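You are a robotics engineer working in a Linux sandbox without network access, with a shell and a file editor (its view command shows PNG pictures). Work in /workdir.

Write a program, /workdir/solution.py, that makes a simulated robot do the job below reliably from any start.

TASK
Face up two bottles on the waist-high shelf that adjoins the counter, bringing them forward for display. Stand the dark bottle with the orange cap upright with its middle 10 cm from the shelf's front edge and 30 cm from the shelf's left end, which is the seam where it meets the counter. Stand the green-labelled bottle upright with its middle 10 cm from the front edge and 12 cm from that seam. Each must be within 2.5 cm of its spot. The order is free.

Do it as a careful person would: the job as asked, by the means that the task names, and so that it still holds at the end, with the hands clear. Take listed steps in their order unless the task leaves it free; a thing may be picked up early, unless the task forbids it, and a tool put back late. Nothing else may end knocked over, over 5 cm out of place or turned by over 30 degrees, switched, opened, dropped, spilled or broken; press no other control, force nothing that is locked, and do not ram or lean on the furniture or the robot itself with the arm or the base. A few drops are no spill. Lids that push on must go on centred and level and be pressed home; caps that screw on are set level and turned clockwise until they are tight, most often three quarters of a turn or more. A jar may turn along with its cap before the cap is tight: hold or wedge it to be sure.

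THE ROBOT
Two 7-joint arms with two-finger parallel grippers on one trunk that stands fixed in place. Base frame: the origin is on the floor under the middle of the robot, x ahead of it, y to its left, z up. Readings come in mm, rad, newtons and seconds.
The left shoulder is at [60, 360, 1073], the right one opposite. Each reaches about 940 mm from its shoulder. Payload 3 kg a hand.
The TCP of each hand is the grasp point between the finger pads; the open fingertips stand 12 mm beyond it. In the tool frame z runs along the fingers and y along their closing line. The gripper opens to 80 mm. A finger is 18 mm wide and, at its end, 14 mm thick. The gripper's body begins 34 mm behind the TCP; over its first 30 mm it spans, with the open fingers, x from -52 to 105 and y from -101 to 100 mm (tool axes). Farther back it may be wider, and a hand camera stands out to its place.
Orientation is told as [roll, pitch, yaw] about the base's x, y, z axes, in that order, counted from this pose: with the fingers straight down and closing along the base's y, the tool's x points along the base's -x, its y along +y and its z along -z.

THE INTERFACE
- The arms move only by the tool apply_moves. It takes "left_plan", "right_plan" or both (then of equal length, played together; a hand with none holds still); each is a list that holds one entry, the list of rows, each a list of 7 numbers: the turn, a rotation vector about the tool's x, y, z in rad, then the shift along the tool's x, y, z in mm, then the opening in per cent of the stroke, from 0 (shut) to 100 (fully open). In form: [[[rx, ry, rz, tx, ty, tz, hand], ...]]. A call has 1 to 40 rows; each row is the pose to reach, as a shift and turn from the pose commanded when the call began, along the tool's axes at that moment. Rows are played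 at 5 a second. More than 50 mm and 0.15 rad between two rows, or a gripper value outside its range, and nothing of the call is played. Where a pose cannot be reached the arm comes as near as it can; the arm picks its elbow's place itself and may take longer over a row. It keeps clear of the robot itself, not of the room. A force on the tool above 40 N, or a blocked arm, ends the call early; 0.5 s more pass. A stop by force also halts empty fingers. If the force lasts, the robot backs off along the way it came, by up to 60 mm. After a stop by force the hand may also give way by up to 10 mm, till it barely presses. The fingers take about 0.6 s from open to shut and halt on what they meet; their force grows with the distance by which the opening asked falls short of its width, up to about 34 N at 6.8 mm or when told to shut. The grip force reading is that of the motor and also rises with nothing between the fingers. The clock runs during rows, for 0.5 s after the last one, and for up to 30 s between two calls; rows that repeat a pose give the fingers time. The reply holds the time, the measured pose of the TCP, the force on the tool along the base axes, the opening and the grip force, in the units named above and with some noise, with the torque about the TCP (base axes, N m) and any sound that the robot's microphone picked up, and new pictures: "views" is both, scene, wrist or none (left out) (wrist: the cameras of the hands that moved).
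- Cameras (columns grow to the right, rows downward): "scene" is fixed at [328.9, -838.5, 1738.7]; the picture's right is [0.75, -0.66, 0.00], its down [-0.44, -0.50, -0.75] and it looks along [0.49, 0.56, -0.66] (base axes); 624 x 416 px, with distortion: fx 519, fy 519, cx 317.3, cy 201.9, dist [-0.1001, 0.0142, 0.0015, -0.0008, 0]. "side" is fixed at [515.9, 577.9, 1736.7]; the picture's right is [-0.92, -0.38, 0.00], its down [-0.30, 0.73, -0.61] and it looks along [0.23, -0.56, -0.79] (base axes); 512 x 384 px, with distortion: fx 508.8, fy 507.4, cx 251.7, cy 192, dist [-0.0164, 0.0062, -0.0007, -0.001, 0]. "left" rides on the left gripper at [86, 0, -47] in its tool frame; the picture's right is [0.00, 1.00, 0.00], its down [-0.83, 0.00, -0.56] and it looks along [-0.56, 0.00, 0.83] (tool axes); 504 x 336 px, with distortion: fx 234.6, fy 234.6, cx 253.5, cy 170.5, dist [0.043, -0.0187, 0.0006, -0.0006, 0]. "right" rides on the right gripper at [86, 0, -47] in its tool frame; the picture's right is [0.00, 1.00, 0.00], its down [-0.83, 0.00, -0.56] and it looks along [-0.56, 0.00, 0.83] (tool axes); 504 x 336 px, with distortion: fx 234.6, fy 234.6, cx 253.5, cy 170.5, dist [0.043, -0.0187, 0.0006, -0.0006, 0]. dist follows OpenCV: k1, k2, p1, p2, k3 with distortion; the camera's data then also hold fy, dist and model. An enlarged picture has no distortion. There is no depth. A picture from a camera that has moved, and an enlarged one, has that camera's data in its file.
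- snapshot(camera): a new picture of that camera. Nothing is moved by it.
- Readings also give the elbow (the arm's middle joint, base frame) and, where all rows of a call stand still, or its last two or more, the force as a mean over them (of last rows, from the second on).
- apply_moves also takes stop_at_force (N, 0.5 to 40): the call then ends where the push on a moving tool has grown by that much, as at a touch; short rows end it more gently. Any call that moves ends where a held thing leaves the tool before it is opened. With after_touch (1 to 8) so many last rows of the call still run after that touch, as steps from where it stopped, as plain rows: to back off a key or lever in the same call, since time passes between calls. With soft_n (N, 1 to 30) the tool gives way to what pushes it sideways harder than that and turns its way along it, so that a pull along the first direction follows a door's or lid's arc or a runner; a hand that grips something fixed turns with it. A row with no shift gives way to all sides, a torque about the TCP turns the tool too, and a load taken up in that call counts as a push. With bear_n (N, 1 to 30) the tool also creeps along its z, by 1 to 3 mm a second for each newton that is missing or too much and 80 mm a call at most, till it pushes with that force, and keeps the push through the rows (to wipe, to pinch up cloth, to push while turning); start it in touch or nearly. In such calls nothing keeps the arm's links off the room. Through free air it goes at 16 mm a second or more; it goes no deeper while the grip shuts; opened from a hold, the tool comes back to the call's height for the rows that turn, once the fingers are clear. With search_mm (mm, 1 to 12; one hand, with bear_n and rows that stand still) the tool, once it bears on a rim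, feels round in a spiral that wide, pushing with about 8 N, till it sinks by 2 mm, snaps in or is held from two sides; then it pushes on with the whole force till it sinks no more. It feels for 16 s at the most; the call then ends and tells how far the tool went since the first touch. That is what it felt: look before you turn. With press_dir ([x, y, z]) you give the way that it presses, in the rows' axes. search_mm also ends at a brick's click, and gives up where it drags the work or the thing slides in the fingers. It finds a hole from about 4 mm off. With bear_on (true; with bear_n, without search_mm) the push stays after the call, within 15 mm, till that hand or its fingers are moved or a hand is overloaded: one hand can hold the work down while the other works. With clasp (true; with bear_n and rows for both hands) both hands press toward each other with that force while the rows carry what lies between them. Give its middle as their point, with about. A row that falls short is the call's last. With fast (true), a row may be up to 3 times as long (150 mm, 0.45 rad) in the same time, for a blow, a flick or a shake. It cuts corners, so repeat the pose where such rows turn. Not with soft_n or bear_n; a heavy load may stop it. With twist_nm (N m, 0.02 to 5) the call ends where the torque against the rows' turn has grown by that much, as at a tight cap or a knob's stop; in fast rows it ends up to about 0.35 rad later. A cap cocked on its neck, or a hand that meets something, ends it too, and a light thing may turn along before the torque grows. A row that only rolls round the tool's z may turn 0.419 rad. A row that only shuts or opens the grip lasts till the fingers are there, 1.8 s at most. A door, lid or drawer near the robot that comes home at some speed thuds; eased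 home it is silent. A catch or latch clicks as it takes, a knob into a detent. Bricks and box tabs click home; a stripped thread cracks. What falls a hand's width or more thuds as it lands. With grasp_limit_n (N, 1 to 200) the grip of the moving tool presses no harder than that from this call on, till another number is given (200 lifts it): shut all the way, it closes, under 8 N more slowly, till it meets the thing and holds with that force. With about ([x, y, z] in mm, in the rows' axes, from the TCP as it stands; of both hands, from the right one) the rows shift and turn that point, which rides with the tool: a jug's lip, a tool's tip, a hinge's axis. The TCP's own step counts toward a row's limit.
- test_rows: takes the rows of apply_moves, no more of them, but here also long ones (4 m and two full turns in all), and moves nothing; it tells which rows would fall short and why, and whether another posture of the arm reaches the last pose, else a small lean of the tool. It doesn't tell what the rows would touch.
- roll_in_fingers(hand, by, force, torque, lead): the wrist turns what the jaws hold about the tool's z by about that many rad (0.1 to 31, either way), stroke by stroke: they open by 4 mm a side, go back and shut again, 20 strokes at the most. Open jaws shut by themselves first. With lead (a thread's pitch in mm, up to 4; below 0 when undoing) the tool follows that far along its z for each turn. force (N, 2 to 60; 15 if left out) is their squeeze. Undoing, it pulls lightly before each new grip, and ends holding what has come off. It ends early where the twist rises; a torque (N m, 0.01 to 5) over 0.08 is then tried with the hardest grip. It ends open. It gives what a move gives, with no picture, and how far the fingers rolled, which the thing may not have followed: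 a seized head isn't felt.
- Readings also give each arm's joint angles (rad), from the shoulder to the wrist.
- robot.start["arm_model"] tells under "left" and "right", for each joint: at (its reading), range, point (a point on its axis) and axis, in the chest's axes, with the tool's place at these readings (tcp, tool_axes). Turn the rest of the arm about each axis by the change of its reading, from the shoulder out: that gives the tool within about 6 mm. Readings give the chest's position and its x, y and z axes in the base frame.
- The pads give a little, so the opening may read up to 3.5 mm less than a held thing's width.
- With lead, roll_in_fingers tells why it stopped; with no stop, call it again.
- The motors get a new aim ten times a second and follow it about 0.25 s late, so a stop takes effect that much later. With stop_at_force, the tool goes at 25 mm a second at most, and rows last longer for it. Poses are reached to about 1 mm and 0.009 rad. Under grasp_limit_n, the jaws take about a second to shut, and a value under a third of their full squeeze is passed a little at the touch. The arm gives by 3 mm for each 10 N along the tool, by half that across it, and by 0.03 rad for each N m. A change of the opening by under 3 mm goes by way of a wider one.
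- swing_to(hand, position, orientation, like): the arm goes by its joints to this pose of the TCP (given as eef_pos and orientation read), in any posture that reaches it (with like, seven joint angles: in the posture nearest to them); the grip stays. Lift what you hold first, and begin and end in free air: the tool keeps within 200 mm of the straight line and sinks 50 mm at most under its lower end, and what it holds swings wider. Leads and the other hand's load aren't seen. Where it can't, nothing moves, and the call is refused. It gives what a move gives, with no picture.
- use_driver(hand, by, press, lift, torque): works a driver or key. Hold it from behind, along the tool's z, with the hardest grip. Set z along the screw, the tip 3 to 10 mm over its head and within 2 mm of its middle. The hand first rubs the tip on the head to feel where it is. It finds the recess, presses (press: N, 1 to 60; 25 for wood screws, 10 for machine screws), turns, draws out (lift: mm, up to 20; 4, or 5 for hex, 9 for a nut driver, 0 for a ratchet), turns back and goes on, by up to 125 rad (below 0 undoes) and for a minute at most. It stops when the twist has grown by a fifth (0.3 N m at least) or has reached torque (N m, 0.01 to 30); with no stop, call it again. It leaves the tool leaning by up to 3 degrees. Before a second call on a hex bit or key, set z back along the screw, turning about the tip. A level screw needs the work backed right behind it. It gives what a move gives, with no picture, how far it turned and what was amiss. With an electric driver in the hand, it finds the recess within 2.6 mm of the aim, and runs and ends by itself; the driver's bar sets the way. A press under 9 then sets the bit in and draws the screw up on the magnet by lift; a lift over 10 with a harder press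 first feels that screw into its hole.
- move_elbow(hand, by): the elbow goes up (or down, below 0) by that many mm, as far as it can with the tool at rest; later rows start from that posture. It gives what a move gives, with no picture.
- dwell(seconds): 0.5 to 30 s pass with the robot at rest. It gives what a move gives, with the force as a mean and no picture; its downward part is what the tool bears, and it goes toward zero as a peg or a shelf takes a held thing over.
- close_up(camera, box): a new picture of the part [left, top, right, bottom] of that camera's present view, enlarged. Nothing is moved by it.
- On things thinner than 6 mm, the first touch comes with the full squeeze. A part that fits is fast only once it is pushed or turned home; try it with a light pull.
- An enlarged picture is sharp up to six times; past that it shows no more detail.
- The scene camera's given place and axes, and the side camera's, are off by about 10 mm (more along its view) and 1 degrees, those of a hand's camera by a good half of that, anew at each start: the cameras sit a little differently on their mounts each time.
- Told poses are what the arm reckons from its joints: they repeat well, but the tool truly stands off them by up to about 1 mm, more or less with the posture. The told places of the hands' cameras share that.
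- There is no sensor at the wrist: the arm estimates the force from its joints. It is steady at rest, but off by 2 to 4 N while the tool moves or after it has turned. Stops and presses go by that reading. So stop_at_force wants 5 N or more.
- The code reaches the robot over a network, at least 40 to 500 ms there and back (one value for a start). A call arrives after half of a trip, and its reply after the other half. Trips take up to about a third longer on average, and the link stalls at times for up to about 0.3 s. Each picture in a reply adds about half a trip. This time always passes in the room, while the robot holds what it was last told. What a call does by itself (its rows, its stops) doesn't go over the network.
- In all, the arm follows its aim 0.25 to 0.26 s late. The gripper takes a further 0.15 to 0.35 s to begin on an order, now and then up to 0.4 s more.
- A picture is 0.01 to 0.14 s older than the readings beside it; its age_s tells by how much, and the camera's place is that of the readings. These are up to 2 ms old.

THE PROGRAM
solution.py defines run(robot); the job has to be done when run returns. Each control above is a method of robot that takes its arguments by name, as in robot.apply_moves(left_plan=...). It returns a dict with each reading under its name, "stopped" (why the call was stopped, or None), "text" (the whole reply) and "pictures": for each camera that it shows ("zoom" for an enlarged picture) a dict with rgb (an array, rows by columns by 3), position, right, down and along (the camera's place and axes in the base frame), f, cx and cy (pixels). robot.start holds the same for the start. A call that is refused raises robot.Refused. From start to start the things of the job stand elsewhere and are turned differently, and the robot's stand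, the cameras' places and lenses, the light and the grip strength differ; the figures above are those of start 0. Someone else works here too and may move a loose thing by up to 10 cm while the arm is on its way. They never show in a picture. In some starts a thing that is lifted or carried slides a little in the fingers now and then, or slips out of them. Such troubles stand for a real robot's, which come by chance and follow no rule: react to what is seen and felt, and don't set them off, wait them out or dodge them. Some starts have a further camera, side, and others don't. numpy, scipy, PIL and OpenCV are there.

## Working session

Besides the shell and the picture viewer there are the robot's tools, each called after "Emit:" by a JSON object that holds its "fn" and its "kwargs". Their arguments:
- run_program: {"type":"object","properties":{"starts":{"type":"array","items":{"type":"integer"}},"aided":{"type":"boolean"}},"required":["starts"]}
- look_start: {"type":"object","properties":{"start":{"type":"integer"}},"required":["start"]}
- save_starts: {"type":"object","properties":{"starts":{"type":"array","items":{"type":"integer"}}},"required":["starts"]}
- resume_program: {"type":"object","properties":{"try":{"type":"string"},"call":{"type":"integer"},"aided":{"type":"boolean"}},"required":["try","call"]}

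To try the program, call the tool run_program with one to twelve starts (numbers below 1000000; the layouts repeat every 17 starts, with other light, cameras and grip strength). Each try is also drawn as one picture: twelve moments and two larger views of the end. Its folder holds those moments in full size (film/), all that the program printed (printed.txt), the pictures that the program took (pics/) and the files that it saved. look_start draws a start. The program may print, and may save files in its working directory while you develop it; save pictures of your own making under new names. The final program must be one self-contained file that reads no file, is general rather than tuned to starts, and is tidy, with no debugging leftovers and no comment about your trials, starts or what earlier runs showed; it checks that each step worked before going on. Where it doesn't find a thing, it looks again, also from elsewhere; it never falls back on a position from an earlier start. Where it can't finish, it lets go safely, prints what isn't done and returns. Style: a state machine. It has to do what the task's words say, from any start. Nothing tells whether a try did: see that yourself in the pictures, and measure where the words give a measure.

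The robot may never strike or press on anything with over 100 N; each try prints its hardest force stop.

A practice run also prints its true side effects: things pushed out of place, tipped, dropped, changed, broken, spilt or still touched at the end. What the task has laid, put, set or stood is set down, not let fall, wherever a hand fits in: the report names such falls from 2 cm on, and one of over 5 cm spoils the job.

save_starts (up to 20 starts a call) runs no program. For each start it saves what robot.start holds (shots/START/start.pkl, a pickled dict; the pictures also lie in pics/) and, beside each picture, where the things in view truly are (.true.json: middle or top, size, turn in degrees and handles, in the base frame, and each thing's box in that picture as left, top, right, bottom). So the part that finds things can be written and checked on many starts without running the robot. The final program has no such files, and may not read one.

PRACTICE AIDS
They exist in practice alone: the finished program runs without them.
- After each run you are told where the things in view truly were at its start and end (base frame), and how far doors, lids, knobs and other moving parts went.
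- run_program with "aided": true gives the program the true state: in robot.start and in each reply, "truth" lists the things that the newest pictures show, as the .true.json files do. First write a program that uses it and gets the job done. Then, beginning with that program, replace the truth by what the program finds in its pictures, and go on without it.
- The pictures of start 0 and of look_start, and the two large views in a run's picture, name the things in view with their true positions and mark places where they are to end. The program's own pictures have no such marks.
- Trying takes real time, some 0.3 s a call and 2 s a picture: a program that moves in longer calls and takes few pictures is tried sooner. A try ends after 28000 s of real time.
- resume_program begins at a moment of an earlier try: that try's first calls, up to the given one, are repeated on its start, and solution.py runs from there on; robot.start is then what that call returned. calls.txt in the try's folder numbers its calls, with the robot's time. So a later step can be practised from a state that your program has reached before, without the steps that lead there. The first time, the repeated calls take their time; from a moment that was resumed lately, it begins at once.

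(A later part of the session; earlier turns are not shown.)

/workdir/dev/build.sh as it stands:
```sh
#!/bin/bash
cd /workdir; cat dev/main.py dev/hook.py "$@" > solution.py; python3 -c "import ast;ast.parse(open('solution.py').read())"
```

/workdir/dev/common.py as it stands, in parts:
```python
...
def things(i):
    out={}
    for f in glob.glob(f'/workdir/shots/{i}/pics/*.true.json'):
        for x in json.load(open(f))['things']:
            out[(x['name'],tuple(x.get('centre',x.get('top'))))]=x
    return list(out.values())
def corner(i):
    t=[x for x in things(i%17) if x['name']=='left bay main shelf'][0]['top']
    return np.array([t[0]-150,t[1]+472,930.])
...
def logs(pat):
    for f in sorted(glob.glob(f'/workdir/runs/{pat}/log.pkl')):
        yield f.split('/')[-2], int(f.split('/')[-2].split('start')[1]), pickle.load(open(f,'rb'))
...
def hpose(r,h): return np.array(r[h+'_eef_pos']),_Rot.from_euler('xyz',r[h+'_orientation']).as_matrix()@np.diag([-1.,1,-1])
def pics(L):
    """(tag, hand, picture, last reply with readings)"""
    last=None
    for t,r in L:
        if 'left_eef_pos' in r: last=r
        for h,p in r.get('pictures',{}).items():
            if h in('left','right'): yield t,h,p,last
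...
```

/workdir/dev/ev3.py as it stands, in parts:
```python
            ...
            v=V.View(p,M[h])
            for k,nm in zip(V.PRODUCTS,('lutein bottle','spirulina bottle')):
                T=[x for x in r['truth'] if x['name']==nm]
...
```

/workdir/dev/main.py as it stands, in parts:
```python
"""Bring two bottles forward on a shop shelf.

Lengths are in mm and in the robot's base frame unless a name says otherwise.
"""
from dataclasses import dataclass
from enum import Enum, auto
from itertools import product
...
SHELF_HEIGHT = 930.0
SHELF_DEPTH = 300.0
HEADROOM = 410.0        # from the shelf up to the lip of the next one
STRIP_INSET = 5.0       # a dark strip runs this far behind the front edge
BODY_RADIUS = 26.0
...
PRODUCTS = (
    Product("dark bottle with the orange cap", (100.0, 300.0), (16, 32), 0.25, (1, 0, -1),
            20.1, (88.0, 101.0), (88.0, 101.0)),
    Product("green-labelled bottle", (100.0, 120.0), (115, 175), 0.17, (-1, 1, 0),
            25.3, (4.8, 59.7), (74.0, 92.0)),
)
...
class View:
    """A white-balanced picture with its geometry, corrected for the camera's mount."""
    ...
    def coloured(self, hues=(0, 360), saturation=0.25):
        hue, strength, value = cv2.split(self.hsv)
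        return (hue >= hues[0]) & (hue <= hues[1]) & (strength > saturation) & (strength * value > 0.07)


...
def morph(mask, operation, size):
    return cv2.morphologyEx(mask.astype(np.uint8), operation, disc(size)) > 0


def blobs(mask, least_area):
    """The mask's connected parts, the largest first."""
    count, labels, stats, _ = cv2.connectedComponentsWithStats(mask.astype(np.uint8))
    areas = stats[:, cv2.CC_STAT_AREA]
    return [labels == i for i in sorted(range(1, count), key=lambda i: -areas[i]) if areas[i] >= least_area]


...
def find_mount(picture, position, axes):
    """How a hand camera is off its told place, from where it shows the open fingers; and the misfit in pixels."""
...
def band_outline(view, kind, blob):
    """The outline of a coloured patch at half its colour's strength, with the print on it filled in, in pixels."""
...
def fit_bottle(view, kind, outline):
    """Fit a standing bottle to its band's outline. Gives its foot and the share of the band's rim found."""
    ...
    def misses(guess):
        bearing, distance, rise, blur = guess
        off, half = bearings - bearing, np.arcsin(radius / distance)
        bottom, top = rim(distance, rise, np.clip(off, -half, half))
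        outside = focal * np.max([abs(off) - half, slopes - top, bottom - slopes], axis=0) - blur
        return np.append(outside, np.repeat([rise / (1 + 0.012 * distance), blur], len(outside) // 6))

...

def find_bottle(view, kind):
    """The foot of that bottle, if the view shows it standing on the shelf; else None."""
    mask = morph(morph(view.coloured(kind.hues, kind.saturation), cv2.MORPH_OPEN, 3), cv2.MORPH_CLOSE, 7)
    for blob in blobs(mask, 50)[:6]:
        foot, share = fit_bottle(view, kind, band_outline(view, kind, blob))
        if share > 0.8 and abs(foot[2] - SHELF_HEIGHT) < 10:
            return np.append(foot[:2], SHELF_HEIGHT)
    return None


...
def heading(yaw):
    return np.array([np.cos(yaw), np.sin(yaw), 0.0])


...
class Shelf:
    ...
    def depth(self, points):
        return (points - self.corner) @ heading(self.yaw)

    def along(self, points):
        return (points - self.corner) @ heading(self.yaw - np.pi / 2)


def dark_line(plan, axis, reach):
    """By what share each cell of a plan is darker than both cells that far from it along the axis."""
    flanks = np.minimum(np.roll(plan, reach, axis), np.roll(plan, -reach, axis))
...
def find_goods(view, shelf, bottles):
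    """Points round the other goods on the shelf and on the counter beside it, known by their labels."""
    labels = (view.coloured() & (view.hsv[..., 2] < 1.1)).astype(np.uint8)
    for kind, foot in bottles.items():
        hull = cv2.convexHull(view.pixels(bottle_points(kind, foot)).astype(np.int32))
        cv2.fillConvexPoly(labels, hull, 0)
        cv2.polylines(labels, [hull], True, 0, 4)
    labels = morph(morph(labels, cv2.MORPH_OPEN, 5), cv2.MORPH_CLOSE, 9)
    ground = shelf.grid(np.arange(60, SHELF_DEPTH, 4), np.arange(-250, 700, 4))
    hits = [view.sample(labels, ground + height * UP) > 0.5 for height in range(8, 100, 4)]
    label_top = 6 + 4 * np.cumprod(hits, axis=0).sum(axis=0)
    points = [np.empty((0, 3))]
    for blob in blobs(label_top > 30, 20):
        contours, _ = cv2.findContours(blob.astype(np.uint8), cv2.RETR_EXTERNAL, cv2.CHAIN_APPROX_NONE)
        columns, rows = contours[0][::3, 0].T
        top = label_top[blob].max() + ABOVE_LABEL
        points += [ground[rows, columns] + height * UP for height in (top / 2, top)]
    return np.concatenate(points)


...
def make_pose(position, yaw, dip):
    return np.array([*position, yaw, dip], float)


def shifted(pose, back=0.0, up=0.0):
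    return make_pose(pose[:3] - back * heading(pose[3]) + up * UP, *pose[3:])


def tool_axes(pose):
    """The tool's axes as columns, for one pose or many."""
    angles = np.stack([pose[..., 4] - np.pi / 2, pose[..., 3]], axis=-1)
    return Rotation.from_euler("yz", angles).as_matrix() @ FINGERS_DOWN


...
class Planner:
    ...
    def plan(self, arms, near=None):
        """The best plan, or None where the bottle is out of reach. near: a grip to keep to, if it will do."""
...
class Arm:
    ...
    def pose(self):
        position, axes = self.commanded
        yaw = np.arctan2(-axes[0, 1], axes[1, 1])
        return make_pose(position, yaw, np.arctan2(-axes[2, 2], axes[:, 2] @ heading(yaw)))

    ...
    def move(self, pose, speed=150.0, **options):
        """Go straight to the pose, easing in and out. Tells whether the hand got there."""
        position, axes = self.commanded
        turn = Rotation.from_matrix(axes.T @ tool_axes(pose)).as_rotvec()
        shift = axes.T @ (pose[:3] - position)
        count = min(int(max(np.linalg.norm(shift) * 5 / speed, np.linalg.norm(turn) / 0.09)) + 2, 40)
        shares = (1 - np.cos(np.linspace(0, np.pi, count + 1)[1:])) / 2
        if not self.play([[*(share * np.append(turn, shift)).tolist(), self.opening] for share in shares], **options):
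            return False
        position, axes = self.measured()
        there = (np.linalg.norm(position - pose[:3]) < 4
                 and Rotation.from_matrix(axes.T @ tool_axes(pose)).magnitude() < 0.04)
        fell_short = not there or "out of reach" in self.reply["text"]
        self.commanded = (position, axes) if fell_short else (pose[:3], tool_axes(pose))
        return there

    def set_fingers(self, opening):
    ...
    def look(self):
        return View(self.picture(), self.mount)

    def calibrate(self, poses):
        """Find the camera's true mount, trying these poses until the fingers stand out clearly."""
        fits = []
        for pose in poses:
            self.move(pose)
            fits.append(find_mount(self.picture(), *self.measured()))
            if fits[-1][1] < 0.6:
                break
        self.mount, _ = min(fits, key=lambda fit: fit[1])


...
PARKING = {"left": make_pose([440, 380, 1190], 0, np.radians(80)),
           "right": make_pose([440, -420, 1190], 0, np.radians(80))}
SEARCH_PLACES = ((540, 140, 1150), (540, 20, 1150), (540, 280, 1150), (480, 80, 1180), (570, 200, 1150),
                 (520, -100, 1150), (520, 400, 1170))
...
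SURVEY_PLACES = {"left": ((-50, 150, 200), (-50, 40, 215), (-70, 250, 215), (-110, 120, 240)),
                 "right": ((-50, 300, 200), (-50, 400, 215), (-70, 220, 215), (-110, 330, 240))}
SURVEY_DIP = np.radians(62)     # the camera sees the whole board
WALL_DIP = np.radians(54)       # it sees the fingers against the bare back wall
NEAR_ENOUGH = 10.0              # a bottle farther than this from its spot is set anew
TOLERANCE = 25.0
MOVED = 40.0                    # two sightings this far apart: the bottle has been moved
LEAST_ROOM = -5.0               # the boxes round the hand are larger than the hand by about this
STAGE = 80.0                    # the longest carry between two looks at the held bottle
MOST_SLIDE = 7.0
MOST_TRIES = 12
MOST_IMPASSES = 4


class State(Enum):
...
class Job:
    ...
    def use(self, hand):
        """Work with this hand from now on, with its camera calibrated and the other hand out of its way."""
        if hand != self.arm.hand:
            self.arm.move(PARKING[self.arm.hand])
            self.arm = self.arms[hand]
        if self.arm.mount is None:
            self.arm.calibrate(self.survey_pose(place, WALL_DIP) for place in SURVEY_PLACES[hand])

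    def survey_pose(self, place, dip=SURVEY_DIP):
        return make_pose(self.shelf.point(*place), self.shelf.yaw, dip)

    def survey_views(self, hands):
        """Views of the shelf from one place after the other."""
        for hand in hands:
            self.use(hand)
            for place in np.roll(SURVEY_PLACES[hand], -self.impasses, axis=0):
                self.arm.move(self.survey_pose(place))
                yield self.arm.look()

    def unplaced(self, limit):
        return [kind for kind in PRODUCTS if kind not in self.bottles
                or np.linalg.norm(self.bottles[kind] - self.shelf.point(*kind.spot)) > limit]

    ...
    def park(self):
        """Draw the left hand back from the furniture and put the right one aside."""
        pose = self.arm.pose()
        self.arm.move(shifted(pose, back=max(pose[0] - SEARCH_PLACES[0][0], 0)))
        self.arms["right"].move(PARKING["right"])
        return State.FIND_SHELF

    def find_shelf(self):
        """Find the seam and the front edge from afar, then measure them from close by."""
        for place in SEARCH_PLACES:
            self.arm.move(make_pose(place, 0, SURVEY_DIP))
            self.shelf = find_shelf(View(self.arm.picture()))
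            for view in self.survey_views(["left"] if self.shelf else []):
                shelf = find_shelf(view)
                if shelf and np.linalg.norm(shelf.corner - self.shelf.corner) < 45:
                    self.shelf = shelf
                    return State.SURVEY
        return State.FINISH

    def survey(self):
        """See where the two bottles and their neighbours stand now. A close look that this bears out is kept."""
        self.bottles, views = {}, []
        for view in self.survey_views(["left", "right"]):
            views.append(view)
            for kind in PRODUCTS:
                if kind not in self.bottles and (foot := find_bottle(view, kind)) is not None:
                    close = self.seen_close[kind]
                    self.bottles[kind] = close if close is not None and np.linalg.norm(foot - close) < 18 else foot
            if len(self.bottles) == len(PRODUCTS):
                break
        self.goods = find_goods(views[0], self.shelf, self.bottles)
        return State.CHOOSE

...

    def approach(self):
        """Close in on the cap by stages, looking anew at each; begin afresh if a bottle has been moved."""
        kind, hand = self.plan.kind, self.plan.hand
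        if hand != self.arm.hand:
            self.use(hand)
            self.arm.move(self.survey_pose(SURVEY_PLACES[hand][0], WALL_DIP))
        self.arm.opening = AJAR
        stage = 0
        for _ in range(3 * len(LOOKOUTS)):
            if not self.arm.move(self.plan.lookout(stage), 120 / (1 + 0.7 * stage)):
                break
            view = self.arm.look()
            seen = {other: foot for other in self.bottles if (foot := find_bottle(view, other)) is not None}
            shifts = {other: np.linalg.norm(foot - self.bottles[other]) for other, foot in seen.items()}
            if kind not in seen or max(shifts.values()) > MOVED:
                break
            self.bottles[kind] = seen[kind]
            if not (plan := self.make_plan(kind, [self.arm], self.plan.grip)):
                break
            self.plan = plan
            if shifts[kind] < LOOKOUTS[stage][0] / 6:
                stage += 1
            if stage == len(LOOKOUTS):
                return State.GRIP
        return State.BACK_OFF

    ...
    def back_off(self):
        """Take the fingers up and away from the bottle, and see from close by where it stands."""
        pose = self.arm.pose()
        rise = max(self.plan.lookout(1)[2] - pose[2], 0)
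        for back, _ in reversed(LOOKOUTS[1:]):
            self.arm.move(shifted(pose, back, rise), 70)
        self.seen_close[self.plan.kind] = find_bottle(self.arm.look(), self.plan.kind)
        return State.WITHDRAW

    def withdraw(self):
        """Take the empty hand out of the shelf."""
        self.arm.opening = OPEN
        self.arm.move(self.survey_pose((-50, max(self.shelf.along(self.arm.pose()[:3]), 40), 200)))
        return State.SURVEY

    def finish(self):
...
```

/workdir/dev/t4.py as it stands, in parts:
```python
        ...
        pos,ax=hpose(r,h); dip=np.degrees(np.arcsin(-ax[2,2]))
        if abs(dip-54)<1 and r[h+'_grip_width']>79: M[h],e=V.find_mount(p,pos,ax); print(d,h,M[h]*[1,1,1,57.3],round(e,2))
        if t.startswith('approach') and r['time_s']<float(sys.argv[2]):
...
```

```bash
cd /workdir/dev; python3 - <<'E'
s=open('main.py').read()
def rep(a,b):
    global s
    assert s.count(a)==1,(s.count(a),a)
    s=s.replace(a,b)
rep("(115, 175), 0.17","(115, 166), 0.17")
rep("def find_bottle(view, kind):","def find_bottle(view, shelf, kind):")
rep("if the view shows it standing on the shelf; else None.","if the view shows it standing on the shelf or beside it; else None.")
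rep("if share > 0.8 and abs(foot[2] - SHELF_HEIGHT) < 10:","if share > 0.8 and abs(foot[2] - SHELF_HEIGHT) < 10 and shelf.covers(foot):")
rep('''        return (points - self.corner) @ heading(self.yaw - np.pi / 2)
''','''        return (points - self.corner) @ heading(self.yaw - np.pi / 2)

    def covers(self, point):
        return 0 < self.depth(point) < SHELF_DEPTH + 15 and WORK_SPAN[0] < self.along(point) < WORK_SPAN[1]
''')
rep("np.arange(-250, 700, 4)","np.arange(*WORK_SPAN, 4)")
rep("HEADROOM = 410.0        #","WORK_SPAN = (-250, 700)  # the stretch of counter and shelf that matters, counted from the seam\nHEADROOM = 410.0         #")
rep("STRIP_INSET = 5.0       #","STRIP_INSET = 5.0        #")
rep("find_bottle(view, kind)) is","find_bottle(view, self.shelf, kind)) is")
rep("            seen = {other: foot for other in self.bottles if (foot := find_bottle(view, other)) is not None}\n",
    "            seen = {other: foot for other in self.bottles if (foot := find_bottle(view, self.shelf, other)) is not None}\n")
rep("find_bottle(self.arm.look(), self.plan.kind)","find_bottle(self.arm.look(), self.shelf, self.plan.kind)")
open('main.py','w').write(s)
E
cat > tune.py <<'E'
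from common import *
import sys,types
src=open('main.py').read().replace("[rise / (1 + 0.012 * distance), blur]","[rise / (A + B * distance), C * (blur - D)]")
V=types.ModuleType('V'); sys.modules['V']=V; exec(src,V.__dict__); V.A,V.B,V.C,V.D=1,.012,1,0
data=[]
for pat in('007*','010*'):
  for d,i,L in logs(pat):
    M={};c=corner(i); T=[np.array([x['centre'] for x in things(i%17) if x['name']=='lutein bottle'][0][:2]),c[:2]+[264,-55]]; moved=[0,0]
    for t,h,p,r in pics(L):
        if t=='start': continue
        pos,ax=hpose(r,h); dip=np.degrees(np.arcsin(-ax[2,2]))
        if abs(dip-54)<1 and r[h+'_grip_width']>79: M[h],e=V.find_mount(p,pos,ax); continue
        if t.startswith('grip'): moved[int(pos[2]<1020)]=1
        if t.startswith(('approach','survey')):
            v=V.View(p,M[h])
            for j,k in enumerate(V.PRODUCTS):
                dd=np.linalg.norm(T[j]-pos[:2])
                if moved[j] or (t[0]=='a' and abs((T[j]-pos[:2])@ax[:2,1])>20): continue
                m=V.morph(V.morph(v.coloured(k.hues,k.saturation),cv2.MORPH_OPEN,3),cv2.MORPH_CLOSE,7)
                for b in V.blobs(m,50)[:6]:
                    o=V.band_outline(v,k,b); f,sh=V.fit_bottle(v,k,o)
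                    if sh>.8 and np.linalg.norm(f[:2]-T[j])<40: data.append((j,'survey' if t[0]=='s' else 'far' if dd>90 else 'mid' if dd>45 else 'near',v,k,o,T[j])); break
                else: print('miss',d,t,j)
            v.rgb=v.hsv=v.grey=v.picture=None
for prm in[(1,.012,1,0),(1,.012,2.5,0),(2,.02,1,0),(2,.02,2.5,0),(4,.015,2.5,0),(4,.03,2.5,0)]:
    V.A,V.B,V.C,V.D=prm; R={}
    for j,t,v,k,o,T in data: R.setdefault((j,t),[]).append(V.fit_bottle(v,k,o)[0][0]-T[0])
    print(prm,' | '.join('%d%s %.1f±%.1f m%.0f'%(*k,np.mean(e),np.std(e),np.abs(e).max()) for k,e in sorted(R.items())))
E
python3 tune.py
```

```text
(1, 0.012, 1, 0) 0far -0.2±1.9 m5 | 0mid -0.6±2.9 m7 | 0near 0.2±2.0 m5 | 0survey -3.8±7.3 m14 | 1far -0.4±1.3 m3 | 1mid -0.5±0.8 m2 | 1near -0.6±0.7 m2 | 1survey -1.3±4.4 m8
(1, 0.012, 2.5, 0) 0far 2.2±1.7 m5 | 0mid 1.6±1.7 m5 | 0near 0.8±1.3 m4 | 0survey 0.7±4.3 m8 | 1far -0.9±1.0 m3 | 1mid -0.7±0.8 m2 | 1near -0.8±0.7 m2 | 1survey -1.0±3.5 m7
(2, 0.02, 1, 0) 0far 0.1±1.6 m5 | 0mid -0.7±3.2 m9 | 0near 0.1±2.1 m5 | 0survey -1.3±5.5 m10 | 1far -0.3±1.1 m3 | 1mid -0.5±0.8 m2 | 1near -0.6±0.7 m2 | 1survey -0.7±3.6 m7
(2, 0.02, 2.5, 0) 0far 2.4±1.8 m6 | 0mid 1.7±1.8 m5 | 0near 0.8±1.4 m4 | 0survey 5.0±3.4 m11 | 1far -0.9±1.0 m3 | 1mid -0.7±0.8 m2 | 1near -0.8±0.7 m2 | 1survey -0.5±2.8 m6
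(4, 0.015, 2.5, 0) 0far 2.4±1.8 m6 | 0mid 1.7±1.8 m5 | 0near 0.8±1.4 m4 | 0survey 4.9±3.4 m11 | 1far -0.9±1.0 m3 | 1mid -0.7±0.8 m2 | 1near -0.8±0.7 m2 | 1survey -0.5±2.8 m6
(4, 0.03, 2.5, 0) 0far 2.5±1.8 m6 | 0mid 1.8±1.8 m5 | 0near 0.8±1.4 m4 | 0survey 7.4±4.1 m15 | 1far -0.9±1.0 m3 | 1mid -0.7±0.8 m2 | 1near -0.8±0.7 m2 | 1survey -0.2±2.5 m6
```

```bash
cd /workdir/dev; python3 - <<'E'
s=open('main.py').read()
def rep(a,b):
    global s
    assert s.count(a)==1,(s.count(a),a)
    s=s.replace(a,b)
rep("[rise / (1 + 0.012 * distance), blur]","[rise / (1 + 0.012 * distance), 2 * blur]")
rep('''        there = (np.linalg.norm(position - pose[:3]) < 4
                 and Rotation.from_matrix(axes.T @ tool_axes(pose)).magnitude() < 0.04)
        fell_short = not there or "out of reach" in self.reply["text"]
        self.commanded = (position, axes) if fell_short else (pose[:3], tool_axes(pose))
        return there
''','''        miss = max(np.linalg.norm(position - pose[:3]), 100 * Rotation.from_matrix(axes.T @ goal_axes).magnitude())
        self.commanded = (pose[:3], goal_axes) if miss < 2 else (position, axes)
        return miss < 4.5

    def travel(self, pose):
        """Go to a pose in free air, with a second go if the hand fell short without meeting anything."""
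        return self.move(pose) or (not self.reply["stopped"] and self.move(pose))
''')
rep('''        position, axes = self.commanded
        turn = Rotation.from_matrix(axes.T @ tool_axes(pose)).as_rotvec()
''','''        (position, axes), goal_axes = self.commanded, tool_axes(pose)
        turn = Rotation.from_matrix(axes.T @ goal_axes).as_rotvec()
''')
rep('''        self.arm.move(shifted(pose, back=max(pose[0] - SEARCH_PLACES[0][0], 0)))
        self.arms["right"].move(PARKING["right"])
        return State.FIND_SHELF
''','''        clear = (self.arm.travel(shifted(pose, back=max(pose[0] - SEARCH_PLACES[0][0], 0)))
                 and self.arms["right"].travel(PARKING["right"]))
        return State.FIND_SHELF if clear else State.FINISH
''')
rep('''        self.arm.move(self.survey_pose((-50, max(self.shelf.along(self.arm.pose()[:3]), 40), 200)))
        return State.SURVEY
''','''        depth, _, height = SURVEY_PLACES[self.arm.hand][0]
        out = self.arm.travel(self.survey_pose((depth, max(self.shelf.along(self.arm.pose()[:3]), 40), height)))
        return State.SURVEY if out else State.FINISH
''')
rep('''                self.arm.move(self.survey_pose(place))
''','''                self.arm.travel(self.survey_pose(place))
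''')
s=s.replace("self.arm.move(PARKING[self.arm.hand])","self.arm.travel(PARKING[self.arm.hand])")
rep("self.arm.move(make_pose(place, 0, SURVEY_DIP))","self.arm.travel(make_pose(place, 0, SURVEY_DIP))")
rep("self.arm.move(self.survey_pose(SURVEY_PLACES[hand][0], WALL_DIP))","self.arm.travel(self.survey_pose(SURVEY_PLACES[hand][0], WALL_DIP))")
rep("            self.move(pose)\n            fits","            self.travel(pose)\n            fits")
rep('''    def unplaced(self, limit):
''','''    def sightings(self, view):
        return {kind: foot for kind in PRODUCTS if (foot := find_bottle(view, self.shelf, kind)) is not None}

    def unplaced(self, limit):
        """The bottles that aren't known to stand within this distance of their spots."""
''')
rep('''            view = self.arm.look()
            seen = {other: foot for other in self.bottles if (foot := find_bottle(view, self.shelf, other)) is not None}
            shifts = {other: np.linalg.norm(foot - self.bottles[other]) for other, foot in seen.items()}
''','''            seen = self.sightings(self.arm.look())
            shifts = {other: np.linalg.norm(foot - self.bottles.setdefault(other, foot))
                      for other, foot in seen.items()}
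''')
rep('''            for kind in PRODUCTS:
                if kind not in self.bottles and (foot := find_bottle(view, self.shelf, kind)) is not None:
                    close = self.seen_close[kind]
                    self.bottles[kind] = close if close is not None and np.linalg.norm(foot - close) < 18 else foot
''','''            for kind, foot in self.sightings(view).items():
                close = self.seen_close[kind]
                borne_out = close is not None and np.linalg.norm(foot - close) < SURVEY_ERROR
                self.bottles.setdefault(kind, close if borne_out else foot)
''')
rep("MOVED = 40.0 ","SURVEY_ERROR = 14.0             # by how much a sighting from afar may be off\nMOVED = 40.0 ")
rep("TOLERANCE = 25.0\n","TOLERANCE = 25.0                # what the job allows\n")
rep("MOST_SLIDE = 7.0\nMOST_TRIES = 12\nMOST_IMPASSES = 4\n","MOST_SLIDE = 7.0                # a bottle that slides farther in the fingers is set down and taken anew\nMOST_TRIES = 12                 # for each bottle\nMOST_IMPASSES = 4               # surveys that show no way to go on\n")
rep('''"""Bring two bottles forward on a shop shelf.

''','''"""Bring two bottles forward on a shop shelf.

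A hand camera finds the shelf's front edge, the seam and the bottles. Each bottle is taken by its cap,
carried low over the board, set down by touch and then looked at again.

''')
open('main.py','w').write(s)
E
awk 'length>120{print FILENAME": "FNR": "length}' main.py; python3 -m pyflakes main.py 2>&1 | head; wc -l main.py; sed -n '/^class Job/,$p' main.py; ./build.sh
```

```text
python3.13: No module named pyflakes
788 main.py
class Job:
    """The state machine: each state is a method that does its step, checks it and names the next state."""

    def __init__(self, robot):
        self.arms = {hand: Arm(robot, hand) for hand in PARKING}
        self.arm = self.arms["left"]
        self.shelf = None
        self.bottles = {}
        self.seen_close = dict.fromkeys(PRODUCTS)
        self.goods = np.empty((0, 3))
        self.plan = None
        self.grip_view = None
        self.tries = dict.fromkeys(PRODUCTS, 0)
        self.impasses = 0

    def run(self):
        state = State.PARK
        while state is not State.END:
            state = getattr(self, state.name.lower())()

    def use(self, hand):
        """Work with this hand from now on, with its camera calibrated and the other hand out of its way."""
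        if hand != self.arm.hand:
            self.arm.travel(PARKING[self.arm.hand])
            self.arm = self.arms[hand]
        if self.arm.mount is None:
            self.arm.calibrate(self.survey_pose(place, WALL_DIP) for place in SURVEY_PLACES[hand])

    def survey_pose(self, place, dip=SURVEY_DIP):
        return make_pose(self.shelf.point(*place), self.shelf.yaw, dip)

    def survey_views(self, hands):
        """Views of the shelf from one place after the other."""
        for hand in hands:
            self.use(hand)
            for place in np.roll(SURVEY_PLACES[hand], -self.impasses, axis=0):
                self.arm.travel(self.survey_pose(place))
                yield self.arm.look()

    def sightings(self, view):
        return {kind: foot for kind in PRODUCTS if (foot := find_bottle(view, self.shelf, kind)) is not None}

    def unplaced(self, limit):
        """The bottles that aren't known to stand within this distance of their spots."""
        return [kind for kind in PRODUCTS if kind not in self.bottles
                or np.linalg.norm(self.bottles[kind] - self.shelf.point(*kind.spot)) > limit]

    def make_plan(self, kind, arms, near=None):
        plan = Planner(self.shelf, kind, self.bottles, self.goods).plan(arms, near)
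        return plan if plan and plan.room > LEAST_ROOM else None

    def held_fast(self):
        """Whether the bottle still sits in the fingers as it was taken."""
        middle = self.bottles[self.plan.kind] + 0.6 * self.plan.kind.cap_heights[1] * UP
        return self.arm.holds_cap() and slide_between(self.grip_view, self.arm.look(), middle) < MOST_SLIDE

    def park(self):
        """Draw the left hand back from the furniture and put the right one aside."""
        pose = self.arm.pose()
        clear = (self.arm.travel(shifted(pose, back=max(pose[0] - SEARCH_PLACES[0][0], 0)))
                 and self.arms["right"].travel(PARKING["right"]))
        return State.FIND_SHELF if clear else State.FINISH

    def find_shelf(self):
        """Find the seam and the front edge from afar, then measure them from close by."""
        for place in SEARCH_PLACES:
            self.arm.travel(make_pose(place, 0, SURVEY_DIP))
            self.shelf = find_shelf(View(self.arm.picture()))
            for view in self.survey_views(["left"] if self.shelf else []):
                shelf = find_shelf(view)
                if shelf and np.linalg.norm(shelf.corner - self.shelf.corner) < 45:
                    self.shelf = shelf
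                    return State.SURVEY
        return State.FINISH

    def survey(self):
        """See where the two bottles and their neighbours stand now. A close look that this bears out is kept."""
        self.bottles, views = {}, []
        for view in self.survey_views(["left", "right"]):
            views.append(view)
            for kind, foot in self.sightings(view).items():
                close = self.seen_close[kind]
                borne_out = close is not None and np.linalg.norm(foot - close) < SURVEY_ERROR
                self.bottles.setdefault(kind, close if borne_out else foot)
            if len(self.bottles) == len(PRODUCTS):
                break
        self.goods = find_goods(views[0], self.shelf, self.bottles)
        return State.CHOOSE

    def choose(self):
        """Pick a bottle that is off its spot and has room round it. If none has, survey from another place."""
        wanted = [kind for kind in self.unplaced(NEAR_ENOUGH) if self.tries[kind] < MOST_TRIES]
        plans = [plan for kind in wanted if kind in self.bottles and (plan := self.make_plan(kind, self.arms.values()))]
        if not plans:
            self.impasses += 1
            return State.SURVEY if wanted and self.impasses < MOST_IMPASSES else State.FINISH
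        self.plan = max(plans, key=lambda plan: min(plan.room, AMPLE_ROOM / 2))
        self.tries[self.plan.kind] += 1
        return State.APPROACH

    def approach(self):
        """Close in on the cap by stages, looking anew at each; begin afresh if a bottle has been moved."""
        kind, hand = self.plan.kind, self.plan.hand
        if hand != self.arm.hand:
            self.use(hand)
            self.arm.travel(self.survey_pose(SURVEY_PLACES[hand][0], WALL_DIP))
        self.arm.opening = AJAR
        stage = 0
        for _ in range(3 * len(LOOKOUTS)):
            if not self.arm.move(self.plan.lookout(stage), 120 / (1 + 0.7 * stage)):
                break
            seen = self.sightings(self.arm.look())
            shifts = {other: np.linalg.norm(foot - self.bottles.setdefault(other, foot))
                      for other, foot in seen.items()}
            if kind not in seen or max(shifts.values()) > MOVED:
                break
            self.bottles[kind] = seen[kind]
            if not (plan := self.make_plan(kind, [self.arm], self.plan.grip)):
                break
            self.plan = plan
            if shifts[kind] < LOOKOUTS[stage][0] / 6:
                stage += 1
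            if stage == len(LOOKOUTS):
                return State.GRIP
        return State.BACK_OFF

    def grip(self):
        """Put the fingers round the cap, close them and check by their width that they have it."""
        if not self.arm.move(self.plan.grip, 25, stop_at_force=1.5 * TOUCH):
            return State.BACK_OFF
        self.arm.set_fingers(SHUT)
        self.grip_view = self.arm.look()
        return State.LIFT if self.arm.holds_cap() else State.RELEASE

    def lift(self):
        """Raise the bottle off the board and check that it has come along."""
        lifted = self.arm.move(self.plan.carry[0], 30, stop_at_force=3 * TOUCH)
        return State.CARRY if lifted and self.held_fast() else State.SET_DOWN

    def carry(self):
        """Take the bottle to its spot by stages; break off where it slides, drags or meets something."""
        for pose in along_path(self.plan.carry, STAGE)[1:]:
            if not (self.arm.move(pose, 30, stop_at_force=TOUCH) and self.held_fast()):
                break
        return State.SET_DOWN

    def set_down(self):
        """Lower the bottle to the height it was taken from, or until a second touch shows that the board has it."""
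        while self.arm.holds_cap():
            pose = self.arm.pose()
            down = self.arm.move(shifted(pose, up=self.plan.grip[2] - 1 - pose[2]), 8, stop_at_force=TOUCH)
            if down or pose[2] - self.arm.pose()[2] < 1.5:
                break
        return State.RELEASE

    def release(self):
        """Open the fingers till they are off the cap. Empty ones stay shut, as they might push the bottle over."""
        for opening in (AJAR, AJAR, OPEN):
            if 10 < self.arm.reading("grip_width") < 2 * BODY_RADIUS + 3:
                self.arm.set_fingers(opening)
        return State.BACK_OFF

    def back_off(self):
        """Take the fingers up and away from the bottle, and see from close by where it stands."""
        pose = self.arm.pose()
        rise = max(self.plan.lookout(1)[2] - pose[2], 0)
        for back, _ in reversed(LOOKOUTS[1:]):
            self.arm.move(shifted(pose, back, rise), 70)
        self.seen_close[self.plan.kind] = find_bottle(self.arm.look(), self.shelf, self.plan.kind)
        return State.WITHDRAW

    def withdraw(self):
        """Take the empty hand out of the shelf."""
        self.arm.opening = OPEN
        depth, _, height = SURVEY_PLACES[self.arm.hand][0]
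        out = self.arm.travel(self.survey_pose((depth, max(self.shelf.along(self.arm.pose()[:3]), 40), height)))
        return State.SURVEY if out else State.FINISH

    def finish(self):
        """Clear the hands and say what is left undone."""
        self.arm.travel(PARKING[self.arm.hand])
        for kind in self.unplaced(TOLERANCE):
            print(f"Not done: the {kind.name} was not seen standing on its spot.")
        return State.END


def run(robot):
    Job(robot).run()
```

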